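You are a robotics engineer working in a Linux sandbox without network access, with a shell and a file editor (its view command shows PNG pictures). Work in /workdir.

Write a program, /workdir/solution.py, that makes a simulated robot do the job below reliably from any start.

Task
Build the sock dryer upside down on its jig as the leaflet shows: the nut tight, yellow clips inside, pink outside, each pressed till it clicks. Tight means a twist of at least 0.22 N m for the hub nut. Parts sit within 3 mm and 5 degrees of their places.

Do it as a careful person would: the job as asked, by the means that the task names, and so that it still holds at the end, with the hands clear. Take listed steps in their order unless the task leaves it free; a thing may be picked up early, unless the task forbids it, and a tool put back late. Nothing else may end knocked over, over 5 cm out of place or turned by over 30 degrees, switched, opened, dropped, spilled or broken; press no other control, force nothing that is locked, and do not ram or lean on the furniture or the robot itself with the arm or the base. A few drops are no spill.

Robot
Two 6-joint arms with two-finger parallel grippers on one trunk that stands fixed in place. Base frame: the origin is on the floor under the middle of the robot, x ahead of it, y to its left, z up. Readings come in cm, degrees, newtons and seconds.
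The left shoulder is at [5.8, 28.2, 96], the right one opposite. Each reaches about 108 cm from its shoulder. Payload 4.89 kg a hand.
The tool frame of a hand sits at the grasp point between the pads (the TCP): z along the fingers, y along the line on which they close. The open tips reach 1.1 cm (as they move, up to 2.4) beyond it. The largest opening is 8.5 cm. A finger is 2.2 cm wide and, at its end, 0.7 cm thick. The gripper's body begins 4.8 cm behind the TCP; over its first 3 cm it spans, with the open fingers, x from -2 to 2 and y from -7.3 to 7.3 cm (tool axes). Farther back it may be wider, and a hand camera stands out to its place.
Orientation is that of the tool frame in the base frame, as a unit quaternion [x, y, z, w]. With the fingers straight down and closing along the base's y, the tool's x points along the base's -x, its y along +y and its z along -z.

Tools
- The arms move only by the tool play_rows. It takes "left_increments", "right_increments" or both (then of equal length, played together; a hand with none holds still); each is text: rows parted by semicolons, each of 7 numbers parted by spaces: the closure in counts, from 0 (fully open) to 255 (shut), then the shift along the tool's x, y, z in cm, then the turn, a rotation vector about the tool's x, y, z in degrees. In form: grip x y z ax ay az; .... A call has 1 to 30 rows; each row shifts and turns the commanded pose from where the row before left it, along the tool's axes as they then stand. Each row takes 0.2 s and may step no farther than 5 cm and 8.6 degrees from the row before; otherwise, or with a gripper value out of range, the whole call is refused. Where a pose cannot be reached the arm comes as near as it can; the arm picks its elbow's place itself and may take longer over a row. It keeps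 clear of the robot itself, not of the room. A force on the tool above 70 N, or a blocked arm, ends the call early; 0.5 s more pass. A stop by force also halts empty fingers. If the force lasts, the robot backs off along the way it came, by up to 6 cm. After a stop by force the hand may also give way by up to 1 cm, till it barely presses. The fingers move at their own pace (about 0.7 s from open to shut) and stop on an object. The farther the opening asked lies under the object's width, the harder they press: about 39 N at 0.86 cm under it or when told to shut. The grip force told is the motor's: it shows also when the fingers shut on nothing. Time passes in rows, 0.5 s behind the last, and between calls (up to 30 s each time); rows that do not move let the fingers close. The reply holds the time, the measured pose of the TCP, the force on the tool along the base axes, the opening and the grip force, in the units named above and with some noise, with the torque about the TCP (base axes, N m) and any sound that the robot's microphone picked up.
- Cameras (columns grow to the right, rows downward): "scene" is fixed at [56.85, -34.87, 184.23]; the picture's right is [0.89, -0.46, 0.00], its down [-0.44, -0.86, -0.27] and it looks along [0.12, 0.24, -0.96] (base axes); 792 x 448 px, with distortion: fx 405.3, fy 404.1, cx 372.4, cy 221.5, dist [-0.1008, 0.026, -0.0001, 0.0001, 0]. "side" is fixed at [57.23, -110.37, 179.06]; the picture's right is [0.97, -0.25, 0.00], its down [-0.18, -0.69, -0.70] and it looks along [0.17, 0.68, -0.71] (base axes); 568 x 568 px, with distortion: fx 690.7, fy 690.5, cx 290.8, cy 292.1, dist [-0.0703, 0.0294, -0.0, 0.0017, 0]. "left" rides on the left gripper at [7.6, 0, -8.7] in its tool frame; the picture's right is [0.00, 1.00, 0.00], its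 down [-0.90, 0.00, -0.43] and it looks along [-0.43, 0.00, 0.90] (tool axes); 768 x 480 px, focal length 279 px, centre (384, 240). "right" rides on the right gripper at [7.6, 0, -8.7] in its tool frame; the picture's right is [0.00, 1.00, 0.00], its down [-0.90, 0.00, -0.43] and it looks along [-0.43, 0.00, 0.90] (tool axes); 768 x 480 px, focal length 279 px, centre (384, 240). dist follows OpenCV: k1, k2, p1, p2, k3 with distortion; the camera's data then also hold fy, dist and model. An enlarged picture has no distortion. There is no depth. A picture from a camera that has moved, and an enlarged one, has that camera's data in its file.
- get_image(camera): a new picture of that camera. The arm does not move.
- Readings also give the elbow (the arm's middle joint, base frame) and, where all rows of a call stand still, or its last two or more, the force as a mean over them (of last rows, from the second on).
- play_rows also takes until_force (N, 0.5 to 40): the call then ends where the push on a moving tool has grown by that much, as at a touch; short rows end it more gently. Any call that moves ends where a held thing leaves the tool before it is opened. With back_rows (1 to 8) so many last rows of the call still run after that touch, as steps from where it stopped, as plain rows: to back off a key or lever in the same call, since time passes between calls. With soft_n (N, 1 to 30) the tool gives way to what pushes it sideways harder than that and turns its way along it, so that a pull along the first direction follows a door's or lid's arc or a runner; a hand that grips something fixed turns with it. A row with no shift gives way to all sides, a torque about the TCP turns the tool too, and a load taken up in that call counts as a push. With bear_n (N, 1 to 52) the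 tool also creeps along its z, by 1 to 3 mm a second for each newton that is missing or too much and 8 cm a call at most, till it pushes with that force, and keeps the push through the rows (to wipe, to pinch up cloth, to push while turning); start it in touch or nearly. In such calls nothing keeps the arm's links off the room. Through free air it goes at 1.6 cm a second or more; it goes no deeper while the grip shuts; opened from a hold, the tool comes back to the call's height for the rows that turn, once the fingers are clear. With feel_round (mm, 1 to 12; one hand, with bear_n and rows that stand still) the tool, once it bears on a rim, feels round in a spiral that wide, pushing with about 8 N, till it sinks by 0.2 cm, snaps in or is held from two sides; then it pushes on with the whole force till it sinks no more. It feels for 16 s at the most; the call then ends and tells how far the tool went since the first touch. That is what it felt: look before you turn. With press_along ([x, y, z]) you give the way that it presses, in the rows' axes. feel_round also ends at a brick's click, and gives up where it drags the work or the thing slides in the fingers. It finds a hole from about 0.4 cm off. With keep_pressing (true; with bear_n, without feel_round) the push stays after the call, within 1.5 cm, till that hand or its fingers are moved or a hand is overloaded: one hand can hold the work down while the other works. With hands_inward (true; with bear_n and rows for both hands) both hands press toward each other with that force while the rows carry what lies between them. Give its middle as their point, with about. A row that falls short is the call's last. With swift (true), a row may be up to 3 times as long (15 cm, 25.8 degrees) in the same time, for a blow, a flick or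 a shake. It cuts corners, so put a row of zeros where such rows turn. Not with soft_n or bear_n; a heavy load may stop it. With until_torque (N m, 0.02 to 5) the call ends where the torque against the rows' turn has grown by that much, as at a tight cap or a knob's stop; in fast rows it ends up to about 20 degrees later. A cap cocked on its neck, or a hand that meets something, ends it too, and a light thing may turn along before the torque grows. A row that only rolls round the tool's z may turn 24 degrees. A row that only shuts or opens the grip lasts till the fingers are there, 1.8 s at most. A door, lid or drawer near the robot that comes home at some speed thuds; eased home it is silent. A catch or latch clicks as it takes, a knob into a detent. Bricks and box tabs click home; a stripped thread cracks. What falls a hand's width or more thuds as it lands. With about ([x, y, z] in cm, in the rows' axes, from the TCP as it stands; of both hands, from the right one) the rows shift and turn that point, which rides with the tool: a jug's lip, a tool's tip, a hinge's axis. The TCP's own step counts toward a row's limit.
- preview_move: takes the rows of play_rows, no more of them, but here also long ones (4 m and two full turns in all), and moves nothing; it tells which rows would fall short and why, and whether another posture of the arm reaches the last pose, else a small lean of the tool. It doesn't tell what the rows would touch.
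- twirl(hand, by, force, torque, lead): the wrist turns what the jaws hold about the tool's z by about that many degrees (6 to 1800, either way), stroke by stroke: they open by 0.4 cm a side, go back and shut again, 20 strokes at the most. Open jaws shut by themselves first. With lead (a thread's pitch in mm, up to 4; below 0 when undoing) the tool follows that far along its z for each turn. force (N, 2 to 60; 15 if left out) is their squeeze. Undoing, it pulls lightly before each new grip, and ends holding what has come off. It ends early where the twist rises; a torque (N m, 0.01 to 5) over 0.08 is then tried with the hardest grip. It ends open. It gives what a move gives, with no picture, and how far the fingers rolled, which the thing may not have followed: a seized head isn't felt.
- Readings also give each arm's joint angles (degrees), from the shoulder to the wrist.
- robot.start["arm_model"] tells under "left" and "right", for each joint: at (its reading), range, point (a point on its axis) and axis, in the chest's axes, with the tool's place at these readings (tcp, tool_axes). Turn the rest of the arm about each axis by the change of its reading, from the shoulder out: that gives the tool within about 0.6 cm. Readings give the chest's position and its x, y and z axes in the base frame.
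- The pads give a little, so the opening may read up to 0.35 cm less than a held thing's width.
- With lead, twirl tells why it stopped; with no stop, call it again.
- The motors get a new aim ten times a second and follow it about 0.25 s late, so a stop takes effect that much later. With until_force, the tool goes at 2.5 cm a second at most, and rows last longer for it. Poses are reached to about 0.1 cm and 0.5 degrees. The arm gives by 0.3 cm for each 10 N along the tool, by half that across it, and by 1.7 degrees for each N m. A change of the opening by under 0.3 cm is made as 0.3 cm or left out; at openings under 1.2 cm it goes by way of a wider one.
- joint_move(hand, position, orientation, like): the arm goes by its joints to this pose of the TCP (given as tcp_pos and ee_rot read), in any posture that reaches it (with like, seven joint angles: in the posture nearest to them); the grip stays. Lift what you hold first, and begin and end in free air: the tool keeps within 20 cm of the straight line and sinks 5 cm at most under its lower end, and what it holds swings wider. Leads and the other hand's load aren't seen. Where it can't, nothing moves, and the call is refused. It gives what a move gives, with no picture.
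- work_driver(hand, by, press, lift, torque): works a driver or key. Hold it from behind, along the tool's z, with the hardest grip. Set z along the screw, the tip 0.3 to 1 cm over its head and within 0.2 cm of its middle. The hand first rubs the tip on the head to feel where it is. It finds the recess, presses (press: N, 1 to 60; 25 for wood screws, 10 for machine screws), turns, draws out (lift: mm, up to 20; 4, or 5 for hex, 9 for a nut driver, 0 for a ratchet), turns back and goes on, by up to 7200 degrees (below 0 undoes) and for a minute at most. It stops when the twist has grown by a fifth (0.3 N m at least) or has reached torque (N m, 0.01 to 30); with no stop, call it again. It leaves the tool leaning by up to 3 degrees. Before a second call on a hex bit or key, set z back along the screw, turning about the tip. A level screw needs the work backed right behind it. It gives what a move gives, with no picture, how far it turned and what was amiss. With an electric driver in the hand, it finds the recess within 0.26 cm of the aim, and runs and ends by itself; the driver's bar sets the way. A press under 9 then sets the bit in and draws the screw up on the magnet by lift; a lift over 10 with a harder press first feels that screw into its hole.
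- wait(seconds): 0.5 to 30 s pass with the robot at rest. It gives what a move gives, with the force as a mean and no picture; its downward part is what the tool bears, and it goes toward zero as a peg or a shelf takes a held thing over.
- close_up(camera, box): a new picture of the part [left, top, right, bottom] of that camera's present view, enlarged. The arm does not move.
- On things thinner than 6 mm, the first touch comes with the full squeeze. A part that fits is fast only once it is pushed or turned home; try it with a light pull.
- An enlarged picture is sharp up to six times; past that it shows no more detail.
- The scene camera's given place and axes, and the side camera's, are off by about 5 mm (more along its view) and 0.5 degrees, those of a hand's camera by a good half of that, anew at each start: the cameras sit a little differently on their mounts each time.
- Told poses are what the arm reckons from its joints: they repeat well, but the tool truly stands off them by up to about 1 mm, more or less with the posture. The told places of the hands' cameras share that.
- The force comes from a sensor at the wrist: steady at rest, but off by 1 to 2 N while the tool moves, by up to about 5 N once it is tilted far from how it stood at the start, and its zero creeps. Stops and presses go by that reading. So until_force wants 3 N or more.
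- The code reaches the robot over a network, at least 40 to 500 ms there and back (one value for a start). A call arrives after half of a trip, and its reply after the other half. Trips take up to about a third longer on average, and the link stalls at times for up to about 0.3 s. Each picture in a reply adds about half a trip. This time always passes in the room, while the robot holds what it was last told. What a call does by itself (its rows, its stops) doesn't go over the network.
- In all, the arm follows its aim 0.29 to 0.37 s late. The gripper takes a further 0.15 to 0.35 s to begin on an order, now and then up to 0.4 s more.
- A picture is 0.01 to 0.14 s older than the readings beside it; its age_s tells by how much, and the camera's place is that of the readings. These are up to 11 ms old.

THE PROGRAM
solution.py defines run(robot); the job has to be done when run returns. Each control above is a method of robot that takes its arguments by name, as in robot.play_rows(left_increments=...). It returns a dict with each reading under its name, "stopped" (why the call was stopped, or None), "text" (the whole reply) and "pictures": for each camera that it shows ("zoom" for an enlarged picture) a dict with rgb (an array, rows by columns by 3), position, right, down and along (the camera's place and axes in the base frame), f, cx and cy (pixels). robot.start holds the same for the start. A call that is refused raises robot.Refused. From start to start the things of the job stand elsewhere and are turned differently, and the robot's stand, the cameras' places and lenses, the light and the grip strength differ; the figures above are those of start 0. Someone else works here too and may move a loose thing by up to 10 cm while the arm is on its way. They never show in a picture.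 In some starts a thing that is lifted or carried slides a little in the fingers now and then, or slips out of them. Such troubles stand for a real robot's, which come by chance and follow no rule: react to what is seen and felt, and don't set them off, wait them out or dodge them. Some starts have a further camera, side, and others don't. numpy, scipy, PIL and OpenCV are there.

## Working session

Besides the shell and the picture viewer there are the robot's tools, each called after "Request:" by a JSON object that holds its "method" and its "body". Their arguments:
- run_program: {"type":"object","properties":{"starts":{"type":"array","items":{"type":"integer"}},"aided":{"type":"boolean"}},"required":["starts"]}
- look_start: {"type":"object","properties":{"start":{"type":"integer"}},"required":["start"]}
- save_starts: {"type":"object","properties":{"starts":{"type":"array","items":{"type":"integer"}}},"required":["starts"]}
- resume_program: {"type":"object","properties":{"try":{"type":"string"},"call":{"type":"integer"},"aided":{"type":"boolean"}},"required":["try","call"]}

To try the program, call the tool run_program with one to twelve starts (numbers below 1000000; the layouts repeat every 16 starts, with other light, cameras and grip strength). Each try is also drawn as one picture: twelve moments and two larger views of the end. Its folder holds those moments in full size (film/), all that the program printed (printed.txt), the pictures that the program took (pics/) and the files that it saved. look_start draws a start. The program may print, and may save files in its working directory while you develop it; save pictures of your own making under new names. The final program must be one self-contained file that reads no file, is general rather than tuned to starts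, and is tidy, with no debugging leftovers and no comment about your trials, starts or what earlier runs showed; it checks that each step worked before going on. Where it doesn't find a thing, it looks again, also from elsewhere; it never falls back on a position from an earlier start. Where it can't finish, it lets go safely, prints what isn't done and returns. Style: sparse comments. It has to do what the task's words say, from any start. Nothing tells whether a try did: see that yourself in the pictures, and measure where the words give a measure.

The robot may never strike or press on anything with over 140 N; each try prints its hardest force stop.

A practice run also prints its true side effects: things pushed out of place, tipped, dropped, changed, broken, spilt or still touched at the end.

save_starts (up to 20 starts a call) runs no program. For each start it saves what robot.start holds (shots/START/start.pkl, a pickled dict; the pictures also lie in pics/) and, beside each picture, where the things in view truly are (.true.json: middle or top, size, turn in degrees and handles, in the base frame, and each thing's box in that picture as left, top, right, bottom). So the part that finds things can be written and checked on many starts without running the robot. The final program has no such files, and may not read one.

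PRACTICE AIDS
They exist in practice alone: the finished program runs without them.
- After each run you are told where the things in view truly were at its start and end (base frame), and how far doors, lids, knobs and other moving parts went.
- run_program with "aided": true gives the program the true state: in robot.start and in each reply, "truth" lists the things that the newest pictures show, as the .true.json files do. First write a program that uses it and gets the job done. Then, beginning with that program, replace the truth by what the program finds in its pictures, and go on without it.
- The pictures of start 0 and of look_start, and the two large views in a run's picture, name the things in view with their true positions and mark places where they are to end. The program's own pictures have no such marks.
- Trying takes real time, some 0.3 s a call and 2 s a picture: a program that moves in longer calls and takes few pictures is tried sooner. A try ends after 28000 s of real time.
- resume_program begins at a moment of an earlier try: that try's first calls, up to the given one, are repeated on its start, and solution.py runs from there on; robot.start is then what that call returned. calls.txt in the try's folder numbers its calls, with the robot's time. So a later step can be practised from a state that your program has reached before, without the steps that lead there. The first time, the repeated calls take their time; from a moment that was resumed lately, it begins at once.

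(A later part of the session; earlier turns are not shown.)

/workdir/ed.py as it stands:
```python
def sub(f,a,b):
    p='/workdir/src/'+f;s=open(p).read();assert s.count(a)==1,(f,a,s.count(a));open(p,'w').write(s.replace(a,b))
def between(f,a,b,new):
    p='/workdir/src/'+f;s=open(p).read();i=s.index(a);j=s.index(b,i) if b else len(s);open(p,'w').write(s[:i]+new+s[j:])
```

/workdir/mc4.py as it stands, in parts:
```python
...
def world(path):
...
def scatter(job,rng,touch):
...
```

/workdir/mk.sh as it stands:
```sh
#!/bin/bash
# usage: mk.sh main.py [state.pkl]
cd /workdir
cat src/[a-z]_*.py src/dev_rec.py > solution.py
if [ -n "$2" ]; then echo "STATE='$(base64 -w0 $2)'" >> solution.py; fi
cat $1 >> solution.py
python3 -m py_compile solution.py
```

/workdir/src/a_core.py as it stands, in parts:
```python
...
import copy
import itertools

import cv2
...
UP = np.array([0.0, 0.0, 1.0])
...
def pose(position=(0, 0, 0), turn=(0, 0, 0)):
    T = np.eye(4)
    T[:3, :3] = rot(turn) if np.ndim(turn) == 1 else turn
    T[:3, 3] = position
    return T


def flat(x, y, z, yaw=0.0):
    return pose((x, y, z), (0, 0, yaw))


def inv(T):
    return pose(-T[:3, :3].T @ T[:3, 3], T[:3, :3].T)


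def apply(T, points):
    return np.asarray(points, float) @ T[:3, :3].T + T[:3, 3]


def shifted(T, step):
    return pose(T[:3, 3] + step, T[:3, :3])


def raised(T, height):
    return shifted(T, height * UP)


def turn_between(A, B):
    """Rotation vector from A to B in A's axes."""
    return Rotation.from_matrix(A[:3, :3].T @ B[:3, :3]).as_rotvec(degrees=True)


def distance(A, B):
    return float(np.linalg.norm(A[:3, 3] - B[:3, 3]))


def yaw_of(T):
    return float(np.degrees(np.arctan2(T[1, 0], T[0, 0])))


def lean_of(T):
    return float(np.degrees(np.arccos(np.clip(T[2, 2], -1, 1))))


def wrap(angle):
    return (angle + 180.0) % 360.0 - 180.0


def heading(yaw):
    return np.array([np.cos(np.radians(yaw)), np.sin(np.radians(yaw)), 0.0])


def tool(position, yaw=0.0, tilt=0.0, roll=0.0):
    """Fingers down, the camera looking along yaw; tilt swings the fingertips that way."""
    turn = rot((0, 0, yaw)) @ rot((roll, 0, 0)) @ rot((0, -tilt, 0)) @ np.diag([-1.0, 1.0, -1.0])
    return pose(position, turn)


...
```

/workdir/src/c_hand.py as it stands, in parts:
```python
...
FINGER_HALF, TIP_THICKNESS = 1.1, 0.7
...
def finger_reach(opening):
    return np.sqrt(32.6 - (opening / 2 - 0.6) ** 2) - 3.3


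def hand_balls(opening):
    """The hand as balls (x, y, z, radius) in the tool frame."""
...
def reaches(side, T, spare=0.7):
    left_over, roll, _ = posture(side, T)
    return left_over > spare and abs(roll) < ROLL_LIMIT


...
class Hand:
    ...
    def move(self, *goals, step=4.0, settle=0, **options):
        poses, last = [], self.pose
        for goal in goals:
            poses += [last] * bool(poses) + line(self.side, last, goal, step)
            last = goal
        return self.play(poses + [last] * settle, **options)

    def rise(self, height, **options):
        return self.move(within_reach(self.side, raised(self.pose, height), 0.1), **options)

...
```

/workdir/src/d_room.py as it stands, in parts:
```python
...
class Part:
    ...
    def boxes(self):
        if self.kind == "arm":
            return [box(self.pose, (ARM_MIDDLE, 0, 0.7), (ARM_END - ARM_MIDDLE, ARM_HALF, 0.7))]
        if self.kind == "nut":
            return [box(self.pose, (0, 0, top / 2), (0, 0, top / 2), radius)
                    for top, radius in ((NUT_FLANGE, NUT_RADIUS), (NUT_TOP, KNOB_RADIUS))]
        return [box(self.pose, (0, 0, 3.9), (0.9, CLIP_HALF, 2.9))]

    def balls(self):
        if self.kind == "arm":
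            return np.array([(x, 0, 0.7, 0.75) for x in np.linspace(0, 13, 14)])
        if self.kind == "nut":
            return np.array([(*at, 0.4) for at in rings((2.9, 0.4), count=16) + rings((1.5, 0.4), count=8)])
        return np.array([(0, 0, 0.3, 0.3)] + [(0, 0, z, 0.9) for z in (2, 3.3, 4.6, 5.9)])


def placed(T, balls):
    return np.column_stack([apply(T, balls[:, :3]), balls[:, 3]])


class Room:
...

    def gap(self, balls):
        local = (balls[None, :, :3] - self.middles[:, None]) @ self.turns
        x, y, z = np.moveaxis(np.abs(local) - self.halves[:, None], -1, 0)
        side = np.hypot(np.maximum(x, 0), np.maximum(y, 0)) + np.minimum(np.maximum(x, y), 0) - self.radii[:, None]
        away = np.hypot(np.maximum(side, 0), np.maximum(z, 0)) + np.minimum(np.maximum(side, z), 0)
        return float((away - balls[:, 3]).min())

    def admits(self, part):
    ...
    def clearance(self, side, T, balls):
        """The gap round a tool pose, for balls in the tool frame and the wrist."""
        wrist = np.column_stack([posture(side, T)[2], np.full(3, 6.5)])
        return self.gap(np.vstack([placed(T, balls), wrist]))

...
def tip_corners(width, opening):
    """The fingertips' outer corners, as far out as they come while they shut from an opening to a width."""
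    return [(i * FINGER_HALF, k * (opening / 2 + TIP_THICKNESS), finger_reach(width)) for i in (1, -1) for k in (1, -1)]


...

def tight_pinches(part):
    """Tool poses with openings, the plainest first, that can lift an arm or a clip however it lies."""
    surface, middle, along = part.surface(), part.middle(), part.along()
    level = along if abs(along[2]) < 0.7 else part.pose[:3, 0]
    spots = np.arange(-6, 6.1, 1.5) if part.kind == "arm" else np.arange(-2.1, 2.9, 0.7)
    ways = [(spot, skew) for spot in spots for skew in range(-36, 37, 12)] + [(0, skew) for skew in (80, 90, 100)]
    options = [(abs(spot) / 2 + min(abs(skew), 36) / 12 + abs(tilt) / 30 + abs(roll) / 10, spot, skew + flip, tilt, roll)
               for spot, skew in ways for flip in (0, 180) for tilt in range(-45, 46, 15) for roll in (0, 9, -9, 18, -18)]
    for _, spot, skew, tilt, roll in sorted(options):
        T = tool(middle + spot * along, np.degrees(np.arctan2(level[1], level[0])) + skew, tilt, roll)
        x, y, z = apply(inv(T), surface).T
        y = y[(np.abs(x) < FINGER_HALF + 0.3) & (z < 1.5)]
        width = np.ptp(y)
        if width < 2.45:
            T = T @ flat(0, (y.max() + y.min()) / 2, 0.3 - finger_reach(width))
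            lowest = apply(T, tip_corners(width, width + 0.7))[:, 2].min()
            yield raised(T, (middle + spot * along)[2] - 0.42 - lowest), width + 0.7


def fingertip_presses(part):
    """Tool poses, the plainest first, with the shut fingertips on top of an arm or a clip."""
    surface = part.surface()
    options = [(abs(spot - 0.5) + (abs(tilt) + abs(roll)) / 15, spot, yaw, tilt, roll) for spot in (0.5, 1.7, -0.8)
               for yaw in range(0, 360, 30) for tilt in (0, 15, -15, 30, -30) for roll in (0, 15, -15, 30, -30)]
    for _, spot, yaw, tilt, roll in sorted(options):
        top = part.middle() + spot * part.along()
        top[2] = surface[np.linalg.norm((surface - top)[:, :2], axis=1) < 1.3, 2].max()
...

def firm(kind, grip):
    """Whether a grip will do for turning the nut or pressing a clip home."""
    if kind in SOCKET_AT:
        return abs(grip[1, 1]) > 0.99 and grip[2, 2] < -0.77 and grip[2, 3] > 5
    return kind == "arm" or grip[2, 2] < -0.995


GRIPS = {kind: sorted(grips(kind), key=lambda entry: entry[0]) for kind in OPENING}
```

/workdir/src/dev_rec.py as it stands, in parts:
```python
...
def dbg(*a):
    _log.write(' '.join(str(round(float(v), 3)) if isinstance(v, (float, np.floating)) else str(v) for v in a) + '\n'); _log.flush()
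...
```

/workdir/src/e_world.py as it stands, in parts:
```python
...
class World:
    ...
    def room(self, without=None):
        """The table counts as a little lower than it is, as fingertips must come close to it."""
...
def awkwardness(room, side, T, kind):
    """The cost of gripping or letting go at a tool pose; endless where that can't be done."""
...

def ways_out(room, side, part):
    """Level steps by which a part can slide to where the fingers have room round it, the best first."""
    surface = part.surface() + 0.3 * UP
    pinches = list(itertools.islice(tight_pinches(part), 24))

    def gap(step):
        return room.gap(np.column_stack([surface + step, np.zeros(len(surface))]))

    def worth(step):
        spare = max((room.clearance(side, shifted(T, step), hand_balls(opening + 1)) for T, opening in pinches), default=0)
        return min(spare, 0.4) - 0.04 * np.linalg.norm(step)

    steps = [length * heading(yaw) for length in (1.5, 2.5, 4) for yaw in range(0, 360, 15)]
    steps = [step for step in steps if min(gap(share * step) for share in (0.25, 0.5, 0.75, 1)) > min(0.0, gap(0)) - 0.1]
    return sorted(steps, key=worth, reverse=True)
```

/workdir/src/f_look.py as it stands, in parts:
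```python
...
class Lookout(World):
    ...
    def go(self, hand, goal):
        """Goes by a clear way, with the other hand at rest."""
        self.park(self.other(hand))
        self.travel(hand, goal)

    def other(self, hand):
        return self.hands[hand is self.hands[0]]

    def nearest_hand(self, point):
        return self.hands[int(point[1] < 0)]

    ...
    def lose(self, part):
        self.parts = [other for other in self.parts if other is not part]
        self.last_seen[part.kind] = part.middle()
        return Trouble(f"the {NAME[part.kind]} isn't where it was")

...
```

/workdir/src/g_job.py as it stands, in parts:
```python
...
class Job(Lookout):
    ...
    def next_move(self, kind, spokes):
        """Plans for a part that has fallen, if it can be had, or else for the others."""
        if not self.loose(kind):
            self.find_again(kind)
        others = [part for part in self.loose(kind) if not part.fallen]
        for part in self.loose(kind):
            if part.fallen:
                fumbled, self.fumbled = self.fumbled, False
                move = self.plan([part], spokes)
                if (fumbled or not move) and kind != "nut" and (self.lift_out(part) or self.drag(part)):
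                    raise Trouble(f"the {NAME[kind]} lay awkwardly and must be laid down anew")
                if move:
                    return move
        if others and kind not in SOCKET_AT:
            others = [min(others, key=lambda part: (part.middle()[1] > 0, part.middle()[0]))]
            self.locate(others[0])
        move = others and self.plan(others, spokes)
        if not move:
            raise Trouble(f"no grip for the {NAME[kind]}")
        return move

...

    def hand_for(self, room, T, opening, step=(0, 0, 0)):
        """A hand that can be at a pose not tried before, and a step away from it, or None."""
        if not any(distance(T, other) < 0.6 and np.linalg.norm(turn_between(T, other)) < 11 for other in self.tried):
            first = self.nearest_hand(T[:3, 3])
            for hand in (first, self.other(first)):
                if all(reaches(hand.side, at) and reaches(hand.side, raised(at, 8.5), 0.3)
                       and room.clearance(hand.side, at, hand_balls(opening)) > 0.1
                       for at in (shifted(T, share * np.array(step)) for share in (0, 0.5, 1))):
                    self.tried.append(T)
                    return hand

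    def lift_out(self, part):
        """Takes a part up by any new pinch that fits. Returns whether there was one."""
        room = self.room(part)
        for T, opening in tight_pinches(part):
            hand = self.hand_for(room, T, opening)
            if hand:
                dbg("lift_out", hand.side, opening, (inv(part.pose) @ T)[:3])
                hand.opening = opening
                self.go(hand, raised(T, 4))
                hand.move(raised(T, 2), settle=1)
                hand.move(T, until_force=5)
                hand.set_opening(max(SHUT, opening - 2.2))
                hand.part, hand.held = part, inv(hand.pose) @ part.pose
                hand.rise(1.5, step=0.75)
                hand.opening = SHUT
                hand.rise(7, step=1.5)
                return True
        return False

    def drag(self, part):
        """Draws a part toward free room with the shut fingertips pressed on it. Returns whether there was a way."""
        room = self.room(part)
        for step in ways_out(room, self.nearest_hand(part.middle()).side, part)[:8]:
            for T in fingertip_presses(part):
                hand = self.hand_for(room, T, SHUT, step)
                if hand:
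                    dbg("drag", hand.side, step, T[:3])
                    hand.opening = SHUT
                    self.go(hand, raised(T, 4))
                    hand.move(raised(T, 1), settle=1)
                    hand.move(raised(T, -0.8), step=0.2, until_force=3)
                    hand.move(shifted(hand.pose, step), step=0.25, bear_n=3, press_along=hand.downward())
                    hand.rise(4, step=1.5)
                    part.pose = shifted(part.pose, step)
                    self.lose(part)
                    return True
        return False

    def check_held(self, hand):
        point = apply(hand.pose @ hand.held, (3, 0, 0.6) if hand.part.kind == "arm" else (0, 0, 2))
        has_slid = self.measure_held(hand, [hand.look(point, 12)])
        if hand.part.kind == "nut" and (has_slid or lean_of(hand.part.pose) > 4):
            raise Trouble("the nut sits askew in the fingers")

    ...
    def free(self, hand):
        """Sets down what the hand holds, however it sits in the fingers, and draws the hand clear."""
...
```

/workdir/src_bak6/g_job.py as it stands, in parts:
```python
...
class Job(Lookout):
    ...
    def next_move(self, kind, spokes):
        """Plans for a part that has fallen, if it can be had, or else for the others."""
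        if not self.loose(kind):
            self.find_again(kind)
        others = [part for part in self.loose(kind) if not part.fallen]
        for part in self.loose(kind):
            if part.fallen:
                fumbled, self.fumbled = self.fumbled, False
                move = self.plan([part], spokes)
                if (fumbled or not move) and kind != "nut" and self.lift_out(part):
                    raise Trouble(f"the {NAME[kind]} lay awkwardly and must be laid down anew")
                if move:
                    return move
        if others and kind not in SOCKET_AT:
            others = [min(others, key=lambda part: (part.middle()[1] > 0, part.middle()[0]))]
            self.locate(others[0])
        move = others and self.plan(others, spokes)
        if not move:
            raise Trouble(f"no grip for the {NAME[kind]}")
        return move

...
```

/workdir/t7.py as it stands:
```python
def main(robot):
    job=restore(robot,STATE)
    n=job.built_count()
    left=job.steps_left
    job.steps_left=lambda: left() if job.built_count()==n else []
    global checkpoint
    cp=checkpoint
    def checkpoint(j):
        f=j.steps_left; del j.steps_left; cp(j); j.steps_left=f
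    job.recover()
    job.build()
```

```bash
cd /workdir; cat > mc5.py <<'EOF'
from mc4 import *
def pinches(part,spots,skews,tilts,rolls,limit,slack,depth=0.42,ends=False):
    surface, middle, along = part.surface(), part.middle(), part.along()
    level = along if abs(along[2]) < 0.7 else part.pose[:3, 0]
    ways = [(spot, skew) for spot in spots for skew in skews]
    options = [(abs(spot) / 2 + min(abs(skew), 36) / 12 + abs(tilt) / 30 + abs(roll) / 10, spot, skew + flip, tilt, roll)
               for spot, skew in ways for flip in (0, 180) for tilt in tilts for roll in rolls]
    for _, spot, skew, tilt, roll in sorted(options):
        T = tool(middle + spot * along, np.degrees(np.arctan2(level[1], level[0])) + skew, tilt, roll)
        x, y, z = apply(inv(T), surface).T
        if np.sum(np.abs(x) < FINGER_HALF - 0.2)<4: continue
        y = y[(np.abs(x) < FINGER_HALF + 0.3) & (z < 1.5)]
        width = np.ptp(y)
        if width < limit:
            T = T @ flat(0, (y.max() + y.min()) / 2, 0.3 - finger_reach(width))
            lowest = apply(T, tip_corners(width, width + slack))[:, 2].min()
            yield raised(T, (middle + spot * along)[2] - depth - lowest), width + slack,(spot,skew,tilt,roll)
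job=world(sys.argv[1]); rng=np.random.default_rng(int(sys.argv[2]))
S=list(np.arange(-2.1,2.9,.7)); K=range(-36,37,12); TI=range(-45,46,15); R=(0,9,-9,18,-18)
V={'old':(S,K,TI,R,2.45,.7),'ends':([-3.8,-3.3,-2.8,3.4,4],K,TI,R,2.45,.7),'roll':(S+[-3.8,-3.3,3.4,4],K,TI,(18,-18,27,-27,36,-36),2.45,.7),'wide':(S,K,TI,R,3.2,.7),'len':([0],(70,80,90,100,110),TI,R,7.5,.7)}
for i in range(int(sys.argv[3])):
    p=scatter(job,rng,True); job.parts.append(p); room=job.room(p)
    plain=any(awkwardness(room,s,p.pose@gr,'pink')<np.inf for c,gr in GRIPS['pink'] for s in('left','right'))
    if not plain:
        out={}
        for n,a in V.items():
            job.tried=[]; out[n]=None
            for T,o,w in pinches(p,*a):
                if job.hand_for(room,T,o): out[n]=tuple(round(float(v),1) for v in w); break
        print(i,' '.join('%s:%s'%(k,str(v).replace('.0','').replace(' ','')) for k,v in out.items() if v),flush=True)
    job.parts.pop()
EOF
python3 mc5.py runs/035_start58/state_575.pkl 0 24
```

```text
0 old:(2.8,24,-15,9) ends:(4,0,-15,9) roll:(3.4,12,-15,18) wide:(2.8,24,-15,9) len:(0,90,0,18)
1 roll:(-0,0,0,-36) len:(0,70,0,-18)
2 ends:(-3.8,24,30,9) roll:(-0,0,0,36) len:(0,70,0,18)
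3 old:(2.8,12,-30,-9) ends:(4,12,0,0) roll:(-0,0,0,-36) wide:(2.8,12,-30,-9) len:(0,80,0,0)
6 ends:(-3.8,0,0,0) roll:(-3.8,0,0,18) wide:(-2.1,-36,30,9) len:(0,110,0,9)
7 old:(-0.7,0,30,18) ends:(-3.3,0,0,18) roll:(-0.7,0,30,18) wide:(-0.7,0,30,18) len:(0,80,15,-18)
8 ends:(-3.8,36,30,18) roll:(-0.7,0,0,36) len:(0,90,30,-9)
9 old:(2.8,0,-45,0) ends:(3.4,0,-30,0) roll:(-0,0,0,-36) wide:(2.8,0,-45,0) len:(0,250,15,0)
10 ends:(-3.8,12,15,0) roll:(-3.8,24,15,-18) len:(0,100,0,-18)
11 roll:(-3.3,-24,-15,-36) len:(0,110,-15,18)
12 ends:(-3.8,-24,30,-9) roll:(-2.1,0,0,-36) len:(0,90,-30,-9)
14 roll:(1.4,0,0,-36) len:(0,100,-30,9)
15 ends:(-3.8,24,45,0) roll:(-1.4,0,0,36) len:(0,80,45,0)
16 old:(2.8,-12,-45,0) ends:(4,0,-15,0) roll:(-0.7,0,0,36) wide:(2.8,-12,-45,0) len:(0,100,15,9)
17 old:(2.8,0,-15,18) ends:(4,0,0,0) roll:(3.4,0,0,18) wide:(2.8,0,-15,18) len:(0,100,0,0)
18 ends:(-3.8,24,30,0) roll:(-0,0,0,36) wide:(-2.1,36,30,18) len:(0,80,30,0)
19 old:(2.8,0,0,-18) ends:(3.4,0,0,-18) roll:(2.8,0,0,-18) wide:(2.8,0,0,-18) len:(0,70,-15,0)
22 len:(0,70,0,-18)
```

```bash
cd /workdir; cat > /tmp/e.py <<'EOF'
from ed import *
between('d_room.py','def tight_pinches','def firm','''def tight_pinches(part):
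    """Tool poses with openings, the plainest first, that can lift an arm or a clip however it lies."""
    surface, middle, along = part.surface(), part.middle(), part.along()
    level = along if abs(along[2]) < 0.7 else part.pose[:3, 0]
    spots = np.arange(-6, 7, 1.5) if part.kind == "arm" else np.arange(-3.8, 4, 0.7)
    ways = [(abs(spot) / 2 + abs(skew) / 12, spot, 0, skew, 2.45) for spot in spots for skew in range(-36, 37, 12)]
    ways += [(2.5 + 2 * abs(aside), 0, aside, 90, 7.4) for aside in (0, 0.35, -0.35, 0.7, -0.7)]
    options = [(cost + abs(tilt) / 30 + abs(roll) / 10, spot, aside, skew + flip, tilt, roll, widest)
               for cost, spot, aside, skew, widest in ways for flip in (0, 180)
               for tilt in range(-45, 46, 15) for roll in (0, 9, -9, 18, -18)]
    for _, spot, aside, skew, tilt, roll, widest in sorted(options):
        at = middle + spot * along
        T = tool(at, np.degrees(np.arctan2(level[1], level[0])) + skew, tilt, roll) @ flat(aside, 0, 0)
        x, y, z = apply(inv(T), surface).T
        between = y[(np.abs(x) < FINGER_HALF + 0.3) & (z < 1.5)]
        width = np.ptp(between)
        if width < widest:
            T = T @ flat(0, (between.max() + between.min()) / 2, 0.3 - finger_reach(width))
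            T = raised(T, at[2] - 0.42 - apply(T, tip_corners(width, width + 0.7))[:, 2].min())
            x, y, z = apply(inv(T), surface).T
            touched = y[(np.abs(x) < FINGER_HALF - 0.15) & (z < finger_reach(width) - 0.1)]
            if len(touched) > 3 and np.ptp(touched) > max(0.4, width - 0.9):
                yield T, width + 0.7


''')
between('e_world.py','\n\ndef ways_out',None,'')
between('g_job.py','    def drag(self','    def check_held','')
sub('g_job.py','(self.lift_out(part) or self.drag(part))','self.lift_out(part)')
between('g_job.py','    def hand_for','    def lift_out','''    def hand_for(self, room, T, opening):
        """A hand that can be at a pose not tried before, or None."""
        if not any(distance(T, other) < 0.6 and np.linalg.norm(turn_between(T, other)) < 11 for other in self.tried):
            first = self.nearest_hand(T[:3, 3])
            for hand in (first, self.other(first)):
                if reaches(hand.side, T) and reaches(hand.side, raised(T, 8.5), 0.3) \\
                        and room.clearance(hand.side, T, hand_balls(opening)) > 0.1:
                    self.tried.append(T)
                    return hand

''')
sub('a_core.py','import itertools\n','')
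EOF
PYTHONPATH=. python3 /tmp/e.py; tail -5 src/e_world.py; python3 mc4.py runs/035_start58/state_575.pkl 0 40 | grep False | sed 's/np.float64//; s/array//'
```

```text
    found = []
    for place in sorted(places, key=lambda place: distance(place, part.pose)):
        if len(found) < 40 and any(awkwardness(room, side, place @ grip, part.kind) < 4.5 for side, grip in usable):
            found.append((place, None))
    return found
0 r 11.8 az 79 rel -152 False 5 ((1.62), ([-0. ,  2.2,  7.8])) 0.9
1 r 12.2 az 36 rel -7 False 2 ((7.51), ([-1.6,  1. ,  3.2])) 1.1
2 r 10.2 az 158 rel 178 False 5 ((7.5), ([-1. ,  1.5,  3.4])) 1.3
3 r 12.2 az -160 rel -159 False 5 ((1.62), ([0.3, 2. , 7.2])) 0.7
6 r 13.8 az 83 rel -180 False 5 ((1.85), ([ 0. , -2. , -0.4])) 0.2
7 r 7.0 az 61 rel 165 False 5 ((2.96), ([-0.6,  2.7,  1.2])) 0.3
8 r 11.1 az 38 rel 178 False 2 ((7.5), ([-1. ,  1.5,  3.4])) 0.9
9 r 12.8 az -100 rel -152 False 5 ((1.9), ([-0. , -2.2,  7.7])) 0.4
10 r 7.1 az -74 rel 179 False 5 ((2.03), ([-0.5,  2.2, -0.9])) 0.9
11 r 7.0 az -76 rel -22 False 0  1.3
12 r 9.3 az -40 rel -179 False 0  1.1
14 r 10.5 az 39 rel -14 False 0  0.9
15 r 10.4 az 99 rel 180 False 1 ((7.5), ([-1.5,  1.5,  3.4])) 1.4
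16 r 7.7 az -105 rel 3 False 5 ((1.95), ([-0.4,  2.2,  7.1])) 0.5
17 r 12.0 az 160 rel 159 False 5 ((1.67), ([-0.3,  2.2,  7.3])) 0.5
18 r 10.9 az 158 rel -179 False 3 ((7.5), ([ 1.3, -1.6,  3.4])) 1.5
19 r 8.7 az 45 rel 7 False 5 ((2.47), ([0.6, 2.7, 5.7])) 0.4
22 r 7.0 az 74 rel -162 False 0  1.2
24 r 7.4 az -41 rel -170 False 0  1.2
26 r 8.4 az 41 rel 178 False 0  1.2
28 r 11.1 az -82 rel -14 False 0  1.3
29 r 6.4 az -49 rel -145 False 0  1.2
30 r 13.2 az 157 rel -178 False 5 ((2.03), ([ 0.5, -2.2, -0.9])) 0.6
33 r 9.8 az 140 rel -176 False 0  1.5
35 r 9.2 az -40 rel -180 False 0  1.2
36 r 9.1 az 79 rel 18 False 0  1.3
38 r 8.1 az -134 rel 5 False 5 ((1.98), ([ 0. , -2. ,  5.9])) 0.1
```

```bash
cd /workdir; cat > /tmp/e.py <<'EOF'
from ed import *
sub('d_room.py','''    ways += [(2.5 + 2 * abs(aside), 0, aside, 90, 7.4) for aside in (0, 0.35, -0.35, 0.7, -0.7)]
''','''    ways += [(2.5 + 2 * abs(aside) + abs(skew) / 7, 0, aside, 90 + skew, 7.4)
             for aside in (0, 0.4, -0.4, 0.65, -0.65, 0.9, -0.9) for skew in (0, 4, -4, 8, -8)]
''')
sub('g_job.py','hand_balls(opening)) > 0.1:','hand_balls(opening)) > 0.03:')
EOF
PYTHONPATH=. python3 /tmp/e.py; python3 mc4.py runs/035_start58/state_575.pkl 0 40 | grep False | sed 's/np.float64//; s/array//' | grep "False [0-2]"
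```

```text
8 r 11.1 az 38 rel 178 False 2 ((7.5), ([-1. ,  1.5,  3.4])) 1.3
11 r 7.0 az -76 rel -22 False 0  1.7
12 r 9.3 az -40 rel -179 False 2 ((7.5), ([-1.2, -1.5,  3.4])) 1.5
14 r 10.5 az 39 rel -14 False 2 ((7.5), ([-1. , -1.5,  3.4])) 1.3
22 r 7.0 az 74 rel -162 False 0  1.7
24 r 7.4 az -41 rel -170 False 0  1.4
26 r 8.4 az 41 rel 178 False 2 ((7.51), ([-1.2,  1.5,  3.2])) 1.5
28 r 11.1 az -82 rel -14 False 1 ((7.52), ([0.7, 1.5, 3.3])) 1.6
29 r 6.4 az -49 rel -145 False 0  1.2
35 r 9.2 az -40 rel -180 False 2 ((7.5), ([-1.2, -1.5,  3.4])) 1.5
36 r 9.1 az 79 rel 18 False 0  1.7
```

```bash
cd /workdir; ./mk.sh t7.py runs/035_start58/state_468.pkl; cat /tmp/j.py; ls shots | tr '\n' ' '
```

```text
import sys; sys.path.insert(0,'/workdir')
from fs import *
def am(rgb):
    r,g,b=np.moveaxis(rgb,-1,0); m=(r+g+b)/3+10
    return np.minimum(2*g-r-b,2*(r-b))/m, (r-b)/m, (g-b)/m, (r-g)/m
seen=set()
for f in sorted(glob.glob('sets/*')):
    s=get(f)
    if s['kind']!='yellow' or (s['share'] or 0)<0.55: continue
    J=s['world'].jig; out=[]
    for v in s['views']:
        uv=v.project(G['apply'](s['place'],[(x,0,z) for z in np.arange(2.2,6.2,0.2) for x in (-0.2,0.2)])); ok=v.shows(uv)
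        wp=G['apply'](J,[r*G['heading'](a)+(0,0,0.8) for a in (60,120,180,240,300) for r in (7,9,11,14)]); wu=v.project(wp); wk=v.shows(wu,3)
        if ok.sum()<5 or wk.sum()<3: continue
        c=v.sample(uv)[ok]; w=v.sample(wu)[wk]
        a=am(c); b=am(w)
        out.append('y %.2f/%.2f gb %.2f/%.2f'%(np.median(a[0]),np.median(b[0]),np.median(a[2]),np.median(b[2])))
    print(f[5:-4],' | '.join(out))
0 1 10 11 12 13 14 15 16 17 18 19 2 20 21 22 23 24 25 26 27 28 29 3 30 31 32 33 34 35 4 5 6 7 8 9 
```

Request:
{"method": "resume_program", "body": {"try": "035_start58", "call": 468}}

```text
start 58: the program ran to its end; ended at 1446 s after 133 calls; force stops 0; side effects: none; picture: runs/039_start58/film.png
truly, at the start (base frame, cm): dryer arm middle [66.9, 12.9, 74.7], turned 83.0 degrees; dryer arm middle [71.9, -39.5, 74.7], turned 96.0 degrees; dryer arm middle [71.0, 20.7, 74.7], turned 88.0 degrees; dryer arm middle [70.6, -24.8, 74.7], turned -18.0 degrees; dryer arm middle [99.6, 11.3, 74.7], turned 3.0 degrees; dryer arm middle [102.6, -53.9, 74.7], turned 0.0 degrees; hub nut middle [78.3, 22.0, 75.2], turned -88.0 degrees; yellow sock clip middle [85.0, 28.0, 78.0], turned -90.0 degrees; yellow sock clip middle [85.0, 22.5, 78.0], turned -90.0 degrees; yellow sock clip middle [85.0, 17.0, 78.0], turned -90.0 degrees; yellow sock clip middle [90.6, 28.0, 78.0], turned -90.0 degrees; yellow sock clip middle [90.6, 22.5, 78.0], turned -90.0 degrees; yellow sock clip middle [90.6, 17.0, 78.0], turned -90.0 degrees; pink sock clip middle [85.0, -35.0, 78.0], turned -90.0 degrees; pink sock clip middle [85.0, -40.5, 78.0], turned -90.0 degrees; pink sock clip middle [85.0, -46.0, 78.0], turned -90.0 degrees
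truly, at the end (base frame, cm): dryer arm middle [75.7, -4.5, 76.3], turned 150.0 degrees; dryer arm middle [83.3, -17.7, 76.3], turned -90.0 degrees; dryer arm middle [90.9, -4.6, 76.3], turned 30.0 degrees; dryer arm middle [75.7, -13.3, 76.3], turned -150.0 degrees; dryer arm middle [90.8, -13.3, 76.3], turned -30.0 degrees; dryer arm middle [83.5, -0.2, 76.3], turned 88.0 degrees; hub nut middle [83.3, -8.9, 78.0], turned 16.0 degrees; yellow sock clip middle [81.9, -1.7, 75.6], turned -94.0 degrees; yellow sock clip middle [83.5, 0.1, 79.4], turned -91.0 degrees; yellow sock clip middle [91.2, -4.5, 79.4], turned -150.0 degrees; yellow sock clip middle [75.4, -4.4, 79.4], turned 149.0 degrees; yellow sock clip middle [83.3, -18.0, 79.4], turned 90.0 degrees; yellow sock clip middle [91.1, -13.5, 79.4], turned -30.0 degrees; pink sock clip middle [85.0, -35.0, 78.0], turned -90.0 degrees; pink sock clip middle [85.0, -40.5, 78.0], turned -90.0 degrees; pink sock clip middle [85.0, -46.0, 78.0], turned -90.0 degrees
Trouble: the yellow clip lay awkwardly and must be laid down anew.
Trouble: the yellow clip lay awkwardly and must be laid down anew.
Trouble: the yellow clip lay awkwardly and must be laid down anew.
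Trouble: the yellow clip lay awkwardly and must be laid down anew.
Trouble: the yellow clip lay awkwardly and must be laid down anew.
```

```bash
cd /workdir; grep -v "^       \[\|^off\|^checkpoint\|^base\|^jig\|^slid\|^collars" runs/039_start58/log.txt | sed -e 's/array//g' -e 's/  */ /g' | awk '/^lift_out/{n=12} n>0{print; n--; next} /^(inspect|TROUBLE|plan|settled)/{print}' | cut -c1-190 | head -90
```

```text
inspect yellow [81.786 0.682 75.5 ] (([[-0.108, 0.988, -0.114, 82.061],
settled [0. 0. 0.] 
plan yellow inf left False
lift_out left 7.529 [[-0.372 -0.097 0.923 -1.34 ]
 [ 0.928 -0.012 0.372 -1.151]
 [-0.025 0.995 0.094 3.26 ]]
 #14 play_ l t 1137.8 [80.72, 1.28, 81.29] F [-0.9, -0.1, 0.0] M [0.01, -0.09, 0.01] w 7.56 0.1 
 #15 play_ l t 1139.3 [80.63, 1.24, 79.25] F [-1.4, 0.0, 0.0] M [0.01, -0.15, 0.01] w 7.56 0.1 
 #16 play_ l t 1141.3 [80.81, 1.22, 77.84] F [-1.5, 0.4, 0.3] M [0.0, -0.23, 0.0] w 7.56 0.6 {'until_force': 5} ["stopped in row 1 (left hand): the force on the tool changed by as much as wa
 #17 play_ l t 1143.2 [80.74, 1.2, 77.96] F [-1.0, 0.2, 1.3] M [-0.01, -0.13, 0.0] w 5.36 0.7 
 #18 play_ l t 1144.5 [80.75, 1.21, 79.36] F [-2.1, 0.9, -1.3] M [-0.13, -0.3, -0.02] w 5.36 0.0 
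 #19 play_ l t 1146.4 [80.74, 1.16, 86.35] F [-0.7, 0.3, -1.4] M [-0.04, -0.1, -0.01] w 0.0 32.5 
TROUBLE the yellow clip lay awkwardly and must be laid down anew
 #20 wait r t 1147.8 [40.05, -37.91, 104.12] F [0.1, 0.6, 0.0] M [-0.08, 0.0, 0.01] w 2.36 0.2 {'seconds': 0.5} 
 #21 play_ l t 1149.8 [80.72, 1.14, 86.33] F [-0.6, 0.4, -1.0] M [-0.05, -0.07, -0.02] w 2.39 0.0 
inspect yellow [81.777 1.167 75.5 ] (([[ 0.109, -0.983, -0.147, 82.123],
settled [0. 0. 0.] 
plan yellow inf left False
lift_out left 7.563 [[-0.362 -0.13 -0.923 1.409]
 [ 0.918 0.124 -0.377 0.529]
 [ 0.163 -0.984 0.074 3.304]]
 #33 play_ l t 1200.5 [80.97, 0.86, 81.17] F [-1.1, 1.1, -0.6] M [-0.15, -0.13, -0.03] w 7.56 0.1 
 #34 play_ l t 1201.8 [81.25, 1.27, 79.22] F [-1.1, 1.1, -1.0] M [-0.16, -0.15, -0.03] w 7.56 0.0 
 #35 play_ l t 1203.6 [81.29, 1.16, 77.9] F [-0.4, 0.7, 0.4] M [-0.12, -0.05, -0.04] w 7.6 0.4 {'until_force': 5} ["stopped in row 1 (left hand): the force on the tool changed by as much as 
 #36 play_ l t 1205.6 [81.35, 1.12, 78.45] F [-3.1, 2.5, 8.2] M [-0.18, -0.26, -0.06] w 5.36 2.4 
 #37 play_ l t 1206.9 [81.32, 1.14, 79.4] F [-0.9, 0.7, -0.5] M [-0.1, -0.11, -0.03] w 5.32 0.2 
 #38 play_ l t 1208.8 [81.27, 1.12, 86.44] F [-1.1, 0.8, -1.4] M [-0.12, -0.17, -0.03] w 0.0 30.4 
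TROUBLE the yellow clip lay awkwardly and must be laid down anew
 #39 wait r t 1210.1 [40.05, -37.9, 104.12] F [-0.2, 0.6, -0.8] M [-0.08, -0.03, 0.01] w 2.36 0.0 {'seconds': 0.5} 
 #40 play_ l t 1212.0 [81.26, 1.12, 86.4] F [-1.3, 0.9, -1.6] M [-0.13, -0.2, -0.03] w 2.39 0.1 
inspect yellow [81.583 0.545 75.5 ] (([[-0.108, 0.984, -0.145, 82.12 ],
settled [0. 0. 0.] 
plan yellow inf left False
lift_out left 7.529 [[ 0.374 0.091 0.923 -1.339]
 [-0.927 0.011 0.375 -1.154]
 [ 0.024 -0.996 0.088 3.268]]
 #52 play_ l t 1248.0 [80.7, 1.26, 81.48] F [-0.7, 1.1, -0.6] M [-0.16, -0.07, -0.03] w 7.52 0.0 
 #53 play_ l t 1249.2 [80.61, 1.35, 79.26] F [-0.9, 0.6, -0.3] M [-0.09, -0.1, -0.01] w 7.52 0.0 
 #54 play_ l t 1250.9 [80.69, 1.37, 77.25] F [-1.4, 0.6, 0.2] M [-0.07, -0.15, -0.01] w 7.52 0.0 {'until_force': 5} 
 #55 play_ l t 1253.9 [80.68, 1.44, 77.7] F [-5.0, 2.8, 10.5] M [-0.47, -0.31, -0.07] w 5.47 0.5 
 #56 play_ l t 1255.2 [80.72, 1.29, 78.77] F [-1.1, 0.6, -0.9] M [-0.08, -0.14, -0.02] w 5.32 0.0 ['stopped in row 2 (left hand): the held thing left the tool; the commanded pose is now the 
 #57 play_ l t 1257.1 [80.72, 1.3, 85.73] F [-0.6, 0.6, -1.0] M [-0.09, -0.08, -0.01] w 0.0 31.6 
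TROUBLE the yellow clip lay awkwardly and must be laid down anew
 #58 wait r t 1258.4 [40.05, -37.91, 104.12] F [0.2, 0.7, -0.6] M [-0.1, 0.02, 0.02] w 2.36 0.0 {'seconds': 0.5} 
 #59 play_ l t 1260.3 [80.72, 1.3, 85.72] F [-0.6, 1.1, -0.6] M [-0.15, -0.06, -0.03] w 2.39 0.0 
inspect yellow [81.656 -0.477 75.5 ] (([[-0.041, 0.996, -0.08 , 82.062],
settled [0. 0. 0.] 
plan yellow inf left False
lift_out left 7.523 [[-0.304 -0.101 0.947 -1.42 ]
 [ 0.952 -0.005 0.306 -1.053]
 [-0.026 0.995 0.098 3.253]]
 #72 play_ l t 1303.8 [80.87, 0.57, 100.47] F [-1.3, 1.5, -0.9] M [-0.2, -0.17, -0.06] w 7.56 0.0 
 #73 play_ l t 1305.9 [80.92, 0.58, 81.42] F [-0.3, 0.9, 0.1] M [-0.12, 0.0, -0.02] w 7.56 0.0 
 #74 play_ l t 1307.2 [80.82, 0.48, 79.32] F [-1.5, 0.9, -0.9] M [-0.12, -0.2, -0.02] w 7.56 0.0 
 #75 play_ l t 1308.9 [80.85, 0.49, 77.3] F [-0.9, 0.9, -0.4] M [-0.13, -0.1, -0.04] w 7.56 0.1 {'until_force': 5} 
 #76 play_ l t 1311.7 [80.79, 0.42, 77.69] F [-2.2, 2.9, 3.8] M [-0.1, -0.15, -0.03] w 5.51 6.5 ['stopped in row 2 (left hand): the held thing left the tool; the commanded pose is now the me
 #77 play_ l t 1312.9 [80.78, 0.32, 78.87] F [-1.0, 0.8, -0.2] M [-0.1, -0.1, -0.03] w 5.36 0.0 ['stopped in row 2 (left hand): the held thing left the tool; the commanded pose is now the me
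 #78 play_ l t 1314.8 [80.79, 0.32, 85.83] F [-1.5, 0.8, -0.7] M [-0.12, -0.2, -0.04] w 0.0 33.8 
TROUBLE the yellow clip lay awkwardly and must be laid down anew
 #79 wait r t 1316.1 [39.82, -37.94, 103.99] F [0.3, 0.4, -0.4] M [-0.06, 0.03, 0.0] w 2.36 0.0 {'seconds': 0.5} 
inspect yellow [81.756 -1.567 75.5 ] (([[-0.024, 0.997, -0.071, 82.108],
settled [-0.04 0.003 -0.205] 
plan yellow inf left False
lift_out right 7.512 [[-0.257 -0.127 0.958 -1.468]
 [ 0.966 -0. 0.259 -0.983]
 [-0.033 0.992 0.123 3.214]]
 #93 play_ r t 1364.4 [80.96, -0.98, 96.5] F [-0.5, 0.5, -1.7] M [-0.08, -0.15, 0.01] w 7.49 0.1 
 #94 play_ r t 1366.3 [81.02, -0.9, 81.24] F [-0.4, 0.4, -1.3] M [-0.06, -0.13, 0.02] w 7.49 0.1 
 #95 play_ r t 1367.6 [80.78, -0.87, 79.09] F [0.1, 0.0, -1.8] M [0.0, -0.08, 0.04] w 7.49 0.0 
 #96 play_ r t 1369.3 [80.91, -0.82, 77.07] F [-0.4, 0.0, -1.2] M [-0.01, -0.12, 0.04] w 7.49 0.1 {'until_force': 5} 
 #97 play_ r t 1371.6 [80.93, -0.67, 77.66] F [-1.3, 1.1, 8.7] M [-0.4, -0.02, -0.02] w 5.62 18.2 
 #98 play_ r t 1373.0 [80.89, -0.77, 78.59] F [-0.2, 0.2, -1.9] M [-0.05, -0.11, 0.02] w 6.23 0.0 ['stopped in row 2 (right hand): the held thing left the tool; the commanded pose is now the
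 #99 play_ r t 1374.8 [80.9, -0.77, 85.55] F [0.2, 0.4, -2.4] M [-0.07, -0.11, 0.01] w 0.0 33.7 
TROUBLE the yellow clip lay awkwardly and must be laid down anew
 #100 wait r t 1376.4 [80.89, -0.77, 85.55] F [0.2, 0.2, -2.2] M [-0.04, -0.08, 0.02] w 0.0 33.9 {'seconds': 0.5} 
inspect yellow [81.935 -2.547 75.5 ] (([[-0.066, 0.996, -0.059, 82.125],
settled [0. 0. 0.] 
plan yellow inf left False
plan yellow 3.886 left (([0. , 0. , 5.8]), ([-0.985, 0. , -0.174]), ([ 0.174, 0. , -0.985]), ([75.403, -4.303, 76. ]), 150)
```

```bash
cd /workdir; cat > /tmp/e.py <<'EOF'
from ed import *
between('d_room.py','def tight_pinches','def firm','''def tight_pinches(part):
    """Tool poses with openings, the plainest first, that can lift an arm or a clip however it lies."""
    surface, middle, along = part.surface(), part.middle(), part.along()
    level = along if abs(along[2]) < 0.7 else part.pose[:3, 0]
    spots = np.arange(-6, 7, 1.5) if part.kind == "arm" else np.arange(-3.8, 4, 0.7)
    ways = [(spot, skew) for spot in spots for skew in range(-36, 37, 12)] + [(0, skew) for skew in (80, 90, 100)]
    options = [(abs(spot) / 2 + min(abs(skew), 36) / 12 + abs(tilt) / 30 + abs(roll) / 10, spot, skew + flip, tilt, roll)
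               for spot, skew in ways for flip in (0, 180) for tilt in range(-45, 46, 15) for roll in (0, 9, -9, 18, -18)]
    for _, spot, skew, tilt, roll in sorted(options):
        at = middle + spot * along
        T = tool(at, bearing(level) + skew, tilt, roll)
        x, y, z = apply(inv(T), surface).T
        between = y[(np.abs(x) < FINGER_HALF + 0.3) & (z < 1.5)]
        width = np.ptp(between)
        if width < 2.45:
            T = T @ flat(0, (between.max() + between.min()) / 2, 0.3 - finger_reach(width))
            T = raised(T, at[2] - 0.42 - apply(T, tip_corners(width, width + 0.7))[:, 2].min())
            touched = before_pads(T, width, surface)
            if len(touched) > 3 and np.ptp(touched) > max(0.4, width - 0.9):
                yield T, width + 0.7


def before_pads(T, opening, points):
    """Where along the tool's y those of the points lie that the pads would sweep."""
    x, y, z = apply(inv(T), points).T
    return y[(np.abs(x) < FINGER_HALF - 0.15) & (z < finger_reach(opening) - 0.1)]


def rakes(room, part):
    """Tool poses with openings and level steps, the best first, by which one finger draws a part into the open."""
    surface, itself = part.surface(), Room(part.boxes())

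    def gap(step):
        return room.gap(np.column_stack([surface + step + 0.6 * UP, np.zeros(len(surface))]))

    ways = [way for way in map(heading, range(0, 360, 15)) if min(gap(way), gap(2 * way)) > min(0.0, gap(0)) - 0.1]
    options = sorted(((abs(aside) + abs(tilt) / 20, aside, tilt) for aside in (0, 0.4, -0.4, 0.8, -0.8) for tilt in range(-32, 33, 8)))
    for way in sorted(ways, key=lambda way: -max(map(room.gap, np.column_stack([surface + 3 * way, np.full(len(surface), -9)])[[[0], [-1]]]))):
        pass


''')
EOF
echo
```

```text
(no output)
```

```bash
cd /workdir; cat > /tmp/e.py <<'EOF'
from ed import *
between('d_room.py','def tight_pinches','def firm','''def swept(T, opening, points):
    """Those of the points that the pads would meet along the line on which they close."""
    x, _, z = apply(inv(T), points).T
    return points[(np.abs(x) < FINGER_HALF - 0.15) & (z < finger_reach(opening) - 0.1)]


def tight_pinches(part):
    """Tool poses with openings, the plainest first, that can lift an arm or a clip however it lies."""
    surface, middle, along = part.surface(), part.middle(), part.along()
    level = along if abs(along[2]) < 0.7 else part.pose[:3, 0]
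    spots = np.arange(-6, 7, 1.5) if part.kind == "arm" else np.arange(-3.8, 4, 0.7)
    ways = [(spot, skew) for spot in spots for skew in range(-36, 37, 12)] + [(0, skew) for skew in (80, 90, 100)]
    options = [(abs(spot) / 2 + min(abs(skew), 36) / 12 + abs(tilt) / 30 + abs(roll) / 10, spot, skew + flip, tilt, roll)
               for spot, skew in ways for flip in (0, 180) for tilt in range(-45, 46, 15) for roll in (0, 9, -9, 18, -18)]
    for _, spot, skew, tilt, roll in sorted(options):
        at = middle + spot * along
        T = tool(at, bearing(level) + skew, tilt, roll)
        x, y, z = apply(inv(T), surface).T
        y = y[(np.abs(x) < FINGER_HALF + 0.3) & (z < 1.5)]
        width = np.ptp(y)
        if width < 2.45:
            T = T @ flat(0, (y.max() + y.min()) / 2, 0.3 - finger_reach(width))
            T = raised(T, at[2] - 0.42 - apply(T, tip_corners(width, width + 0.7))[:, 2].min())
            touched = swept(T, width, surface) @ T[:3, 1]
            if len(touched) > 3 and np.ptp(touched) > max(0.4, width - 0.9):
                yield T, width + 0.7


def ways_out(room, part):
    """Level steps by which a part can slide, those that leave the most room round it first."""
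    surface = part.surface()

    def gaps(step, height):
        return room.gaps(np.column_stack([surface + step + height * UP, np.zeros(len(surface))]))

    steps = [length * heading(yaw) for length in (2.5, 5) for yaw in range(0, 360, 15)]
    steps = [step for step in steps
             if min(gaps(share * step, 0.3).min() for share in (0.2, 0.4, 0.7, 1)) > min(0.0, gaps(0, 0.3).min()) - 0.1]
    return sorted(steps, key=lambda step: 0.02 * np.linalg.norm(step) - gaps(step, 0.8).mean())


def rakes(part, step):
    """Tool poses with openings, the plainest first, from which one finger draws a part along by a step."""
    surface, way = part.surface(), step / np.linalg.norm(step)
    rear = surface[surface @ way < np.min(surface @ way) + 0.15]
    low = max(surface[:, 2].min() + 0.12, rear[:, 2].min() - 0.45)
    options = [(abs(aside) + abs(tilt) / 20 + abs(opening - 5.5) / 5, aside, tilt, flip, opening)
               for aside in (0, 0.4, -0.4, 0.8, -0.8) for tilt in range(-32, 33, 8) for flip in (90, -90) for opening in (3.5, 5.5, 8)]
    for _, aside, tilt, flip, opening in sorted(options):
        T = tool(rear.mean(0) + (opening / 2 - 0.45) * way, bearing(way) + flip, tilt) @ flat(aside, 0, -finger_reach(opening))
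        T = raised(T, low - apply(T, tip_corners(opening, opening))[:, 2].min())
        if len(swept(T, opening, rear)) and Room(part.boxes()).gap(placed(T, hand_balls(opening))) > -0.05:
            yield T, opening


''')
sub('d_room.py','''    def gap(self, balls):
''','''    def gaps(self, balls):
''')
sub('d_room.py','''        return float((away - balls[:, 3]).min())
''','''        return away.min(0) - balls[:, 3]

    def gap(self, balls):
        return float(self.gaps(balls).min())
''')
sub('a_core.py','''def yaw_of(T):
    return float(np.degrees(np.arctan2(T[1, 0], T[0, 0])))
''','''def bearing(vector):
    return float(np.degrees(np.arctan2(vector[1], vector[0])))


def yaw_of(T):
    return bearing(T[:3, 0])
''')
between('g_job.py','    def hand_for','    def lift_out','''    def hand_for(self, room, T, opening, step=np.zeros(3)):
        """A hand that can be at a pose not tried before, and a step on from it, or None."""
        if not any(distance(T, other) < 0.6 and np.linalg.norm(turn_between(T, other)) < 11 for other in self.tried):
            first = self.nearest_hand(T[:3, 3])
            for hand in (first, self.other(first)):
                if all(room.clearance(hand.side, at, hand_balls(opening)) > 0.05
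                       and reaches(hand.side, at) and reaches(hand.side, raised(at, 8.5), 0.3)
                       for at in (shifted(T, share * step) for share in np.linspace(0, 1, 5))):
                    self.tried.append(T)
                    return hand

    def come_down(self, hand, T, opening):
        hand.opening = opening
        self.go(hand, raised(T, 4))
        hand.move(raised(T, 2.5), settle=1)
        hand.move(T, until_force=5)

''')
sub('g_job.py','''                hand.opening = opening
                self.go(hand, raised(T, 4))
                hand.move(raised(T, 2), settle=1)
                hand.move(T, until_force=5)
''','''                self.come_down(hand, T, opening)
''')
sub('g_job.py','''    def check_held(self''','''    def rake_out(self, part):
        """Draws a part toward free room with one finger. Returns whether there was a way."""
        room = self.room(part)
        for step in ways_out(room, part):
            for T, opening in rakes(part, step):
                hand = self.hand_for(room, T, opening, step)
                if hand:
                    dbg("rake", hand.side, step, opening, (inv(part.pose) @ T)[:3])
                    self.come_down(hand, T, opening)
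                    hand.rise(0.05)
                    hand.move(shifted(hand.pose, step), step=0.5, until_force=6)
                    hand.move(shifted(hand.pose, -0.3 * step / np.linalg.norm(step)))
                    hand.rise(4, step=1.5)
                    part.pose = shifted(part.pose, step / 2)
                    self.lose(part)
                    return True
        return False

    def check_held(self''')
sub('g_job.py','''                if (fumbled or not move) and kind != "nut" and self.lift_out(part):
''','''                means = (self.rake_out, self.lift_out) if len(self.tried) % 2 else (self.lift_out, self.rake_out)
                if (fumbled or not move) and kind != "nut" and any(free(part) for free in means):
''')
EOF
PYTHONPATH=. python3 /tmp/e.py; cat > mc6.py <<'EOF'
from mc4 import *
job=world(sys.argv[1]); rng=np.random.default_rng(int(sys.argv[2]))
for i in range(int(sys.argv[3])):
    p=scatter(job,rng,True); job.parts.append(p); room=job.room(p)
    plain=any(awkwardness(room,s,p.pose@gr,'pink')<np.inf for c,gr in GRIPS['pink'] for s in('left','right'))
    if not plain:
        job.tried=[]; t=time.time()
        pin=any(job.hand_for(room,T,o) for T,o in tight_pinches(p)); rk=None
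        for step in ways_out(room,p):
            for T,o in rakes(p,step):
                if job.hand_for(room,T,o,step):
                    rk=(round(wrap(bearing(step)-bearing(p.along()))),round(float(np.linalg.norm(step)),1),o,round(180-lean_of(T))); break
            if rk: break
        print(i,'lever' if abs(p.pose[2,0])>.5 else 'flat',pin,rk,round(time.time()-t,1),flush=True)
    job.parts.pop()
EOF
python3 mc6.py runs/035_start58/state_575.pkl 0 40
```

```text
0 flat True (148, 5.0, 5.5, 0) 0.5
1 lever False (1, 2.5, 8, 24) 4.4
2 flat False (-171, 5.0, 8, 16) 1.6
3 flat True (139, 5.0, 5.5, 0) 0.4
6 flat True (67, 2.5, 5.5, 0) 1.7
7 flat True None 1.7
8 flat False (-171, 5.0, 8, 16) 1.9
9 flat True (131, 5.0, 5.5, 8) 0.3
10 flat True None 1.5
11 flat False None 2.8
12 flat False (54, 2.5, 5.5, 16) 2.7
14 flat False (36, 5.0, 5.5, 8) 1.6
15 flat False (-173, 5.0, 8, 24) 1.8
16 flat True None 1.8
17 flat True (-139, 5.0, 5.5, 0) 0.2
18 flat True (-174, 5.0, 8, 24) 1.7
19 flat True (129, 2.5, 3.5, 32) 2.0
22 flat False None 2.7
24 lever False None 2.9
26 flat False None 3.1
28 flat False (36, 5.0, 5.5, 8) 1.6
29 flat False None 2.5
30 flat True (-173, 5.0, 8, 24) 0.7
33 flat False (172, 5.0, 8, 16) 2.8
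35 flat False (55, 2.5, 5.5, 16) 2.7
36 flat False None 3.8
38 flat True (99, 2.5, 3.5, 24) 1.4
```

```bash
cd /workdir; ./mk.sh t7.py runs/035_start58/state_468.pkl; cat > rk.sh <<'EOF'
#!/bin/bash
grep -v "^       \[\|^ \[\|^off\|^checkpoint\|^base\|^jig\|^slid\|^collars" $1/log.txt | sed -e 's/array//g' -e 's/  */ /g' -e 's/M \[[^]]*\]//' | awk '/^(lift_out|rake)/{n=8} n>0{print; n--; next} /^(inspect|TROUBLE|plan|DROP)/{print}' | cut -c1-${2:-130}
EOF
chmod +x rk.sh
```

```text
(no output)
```

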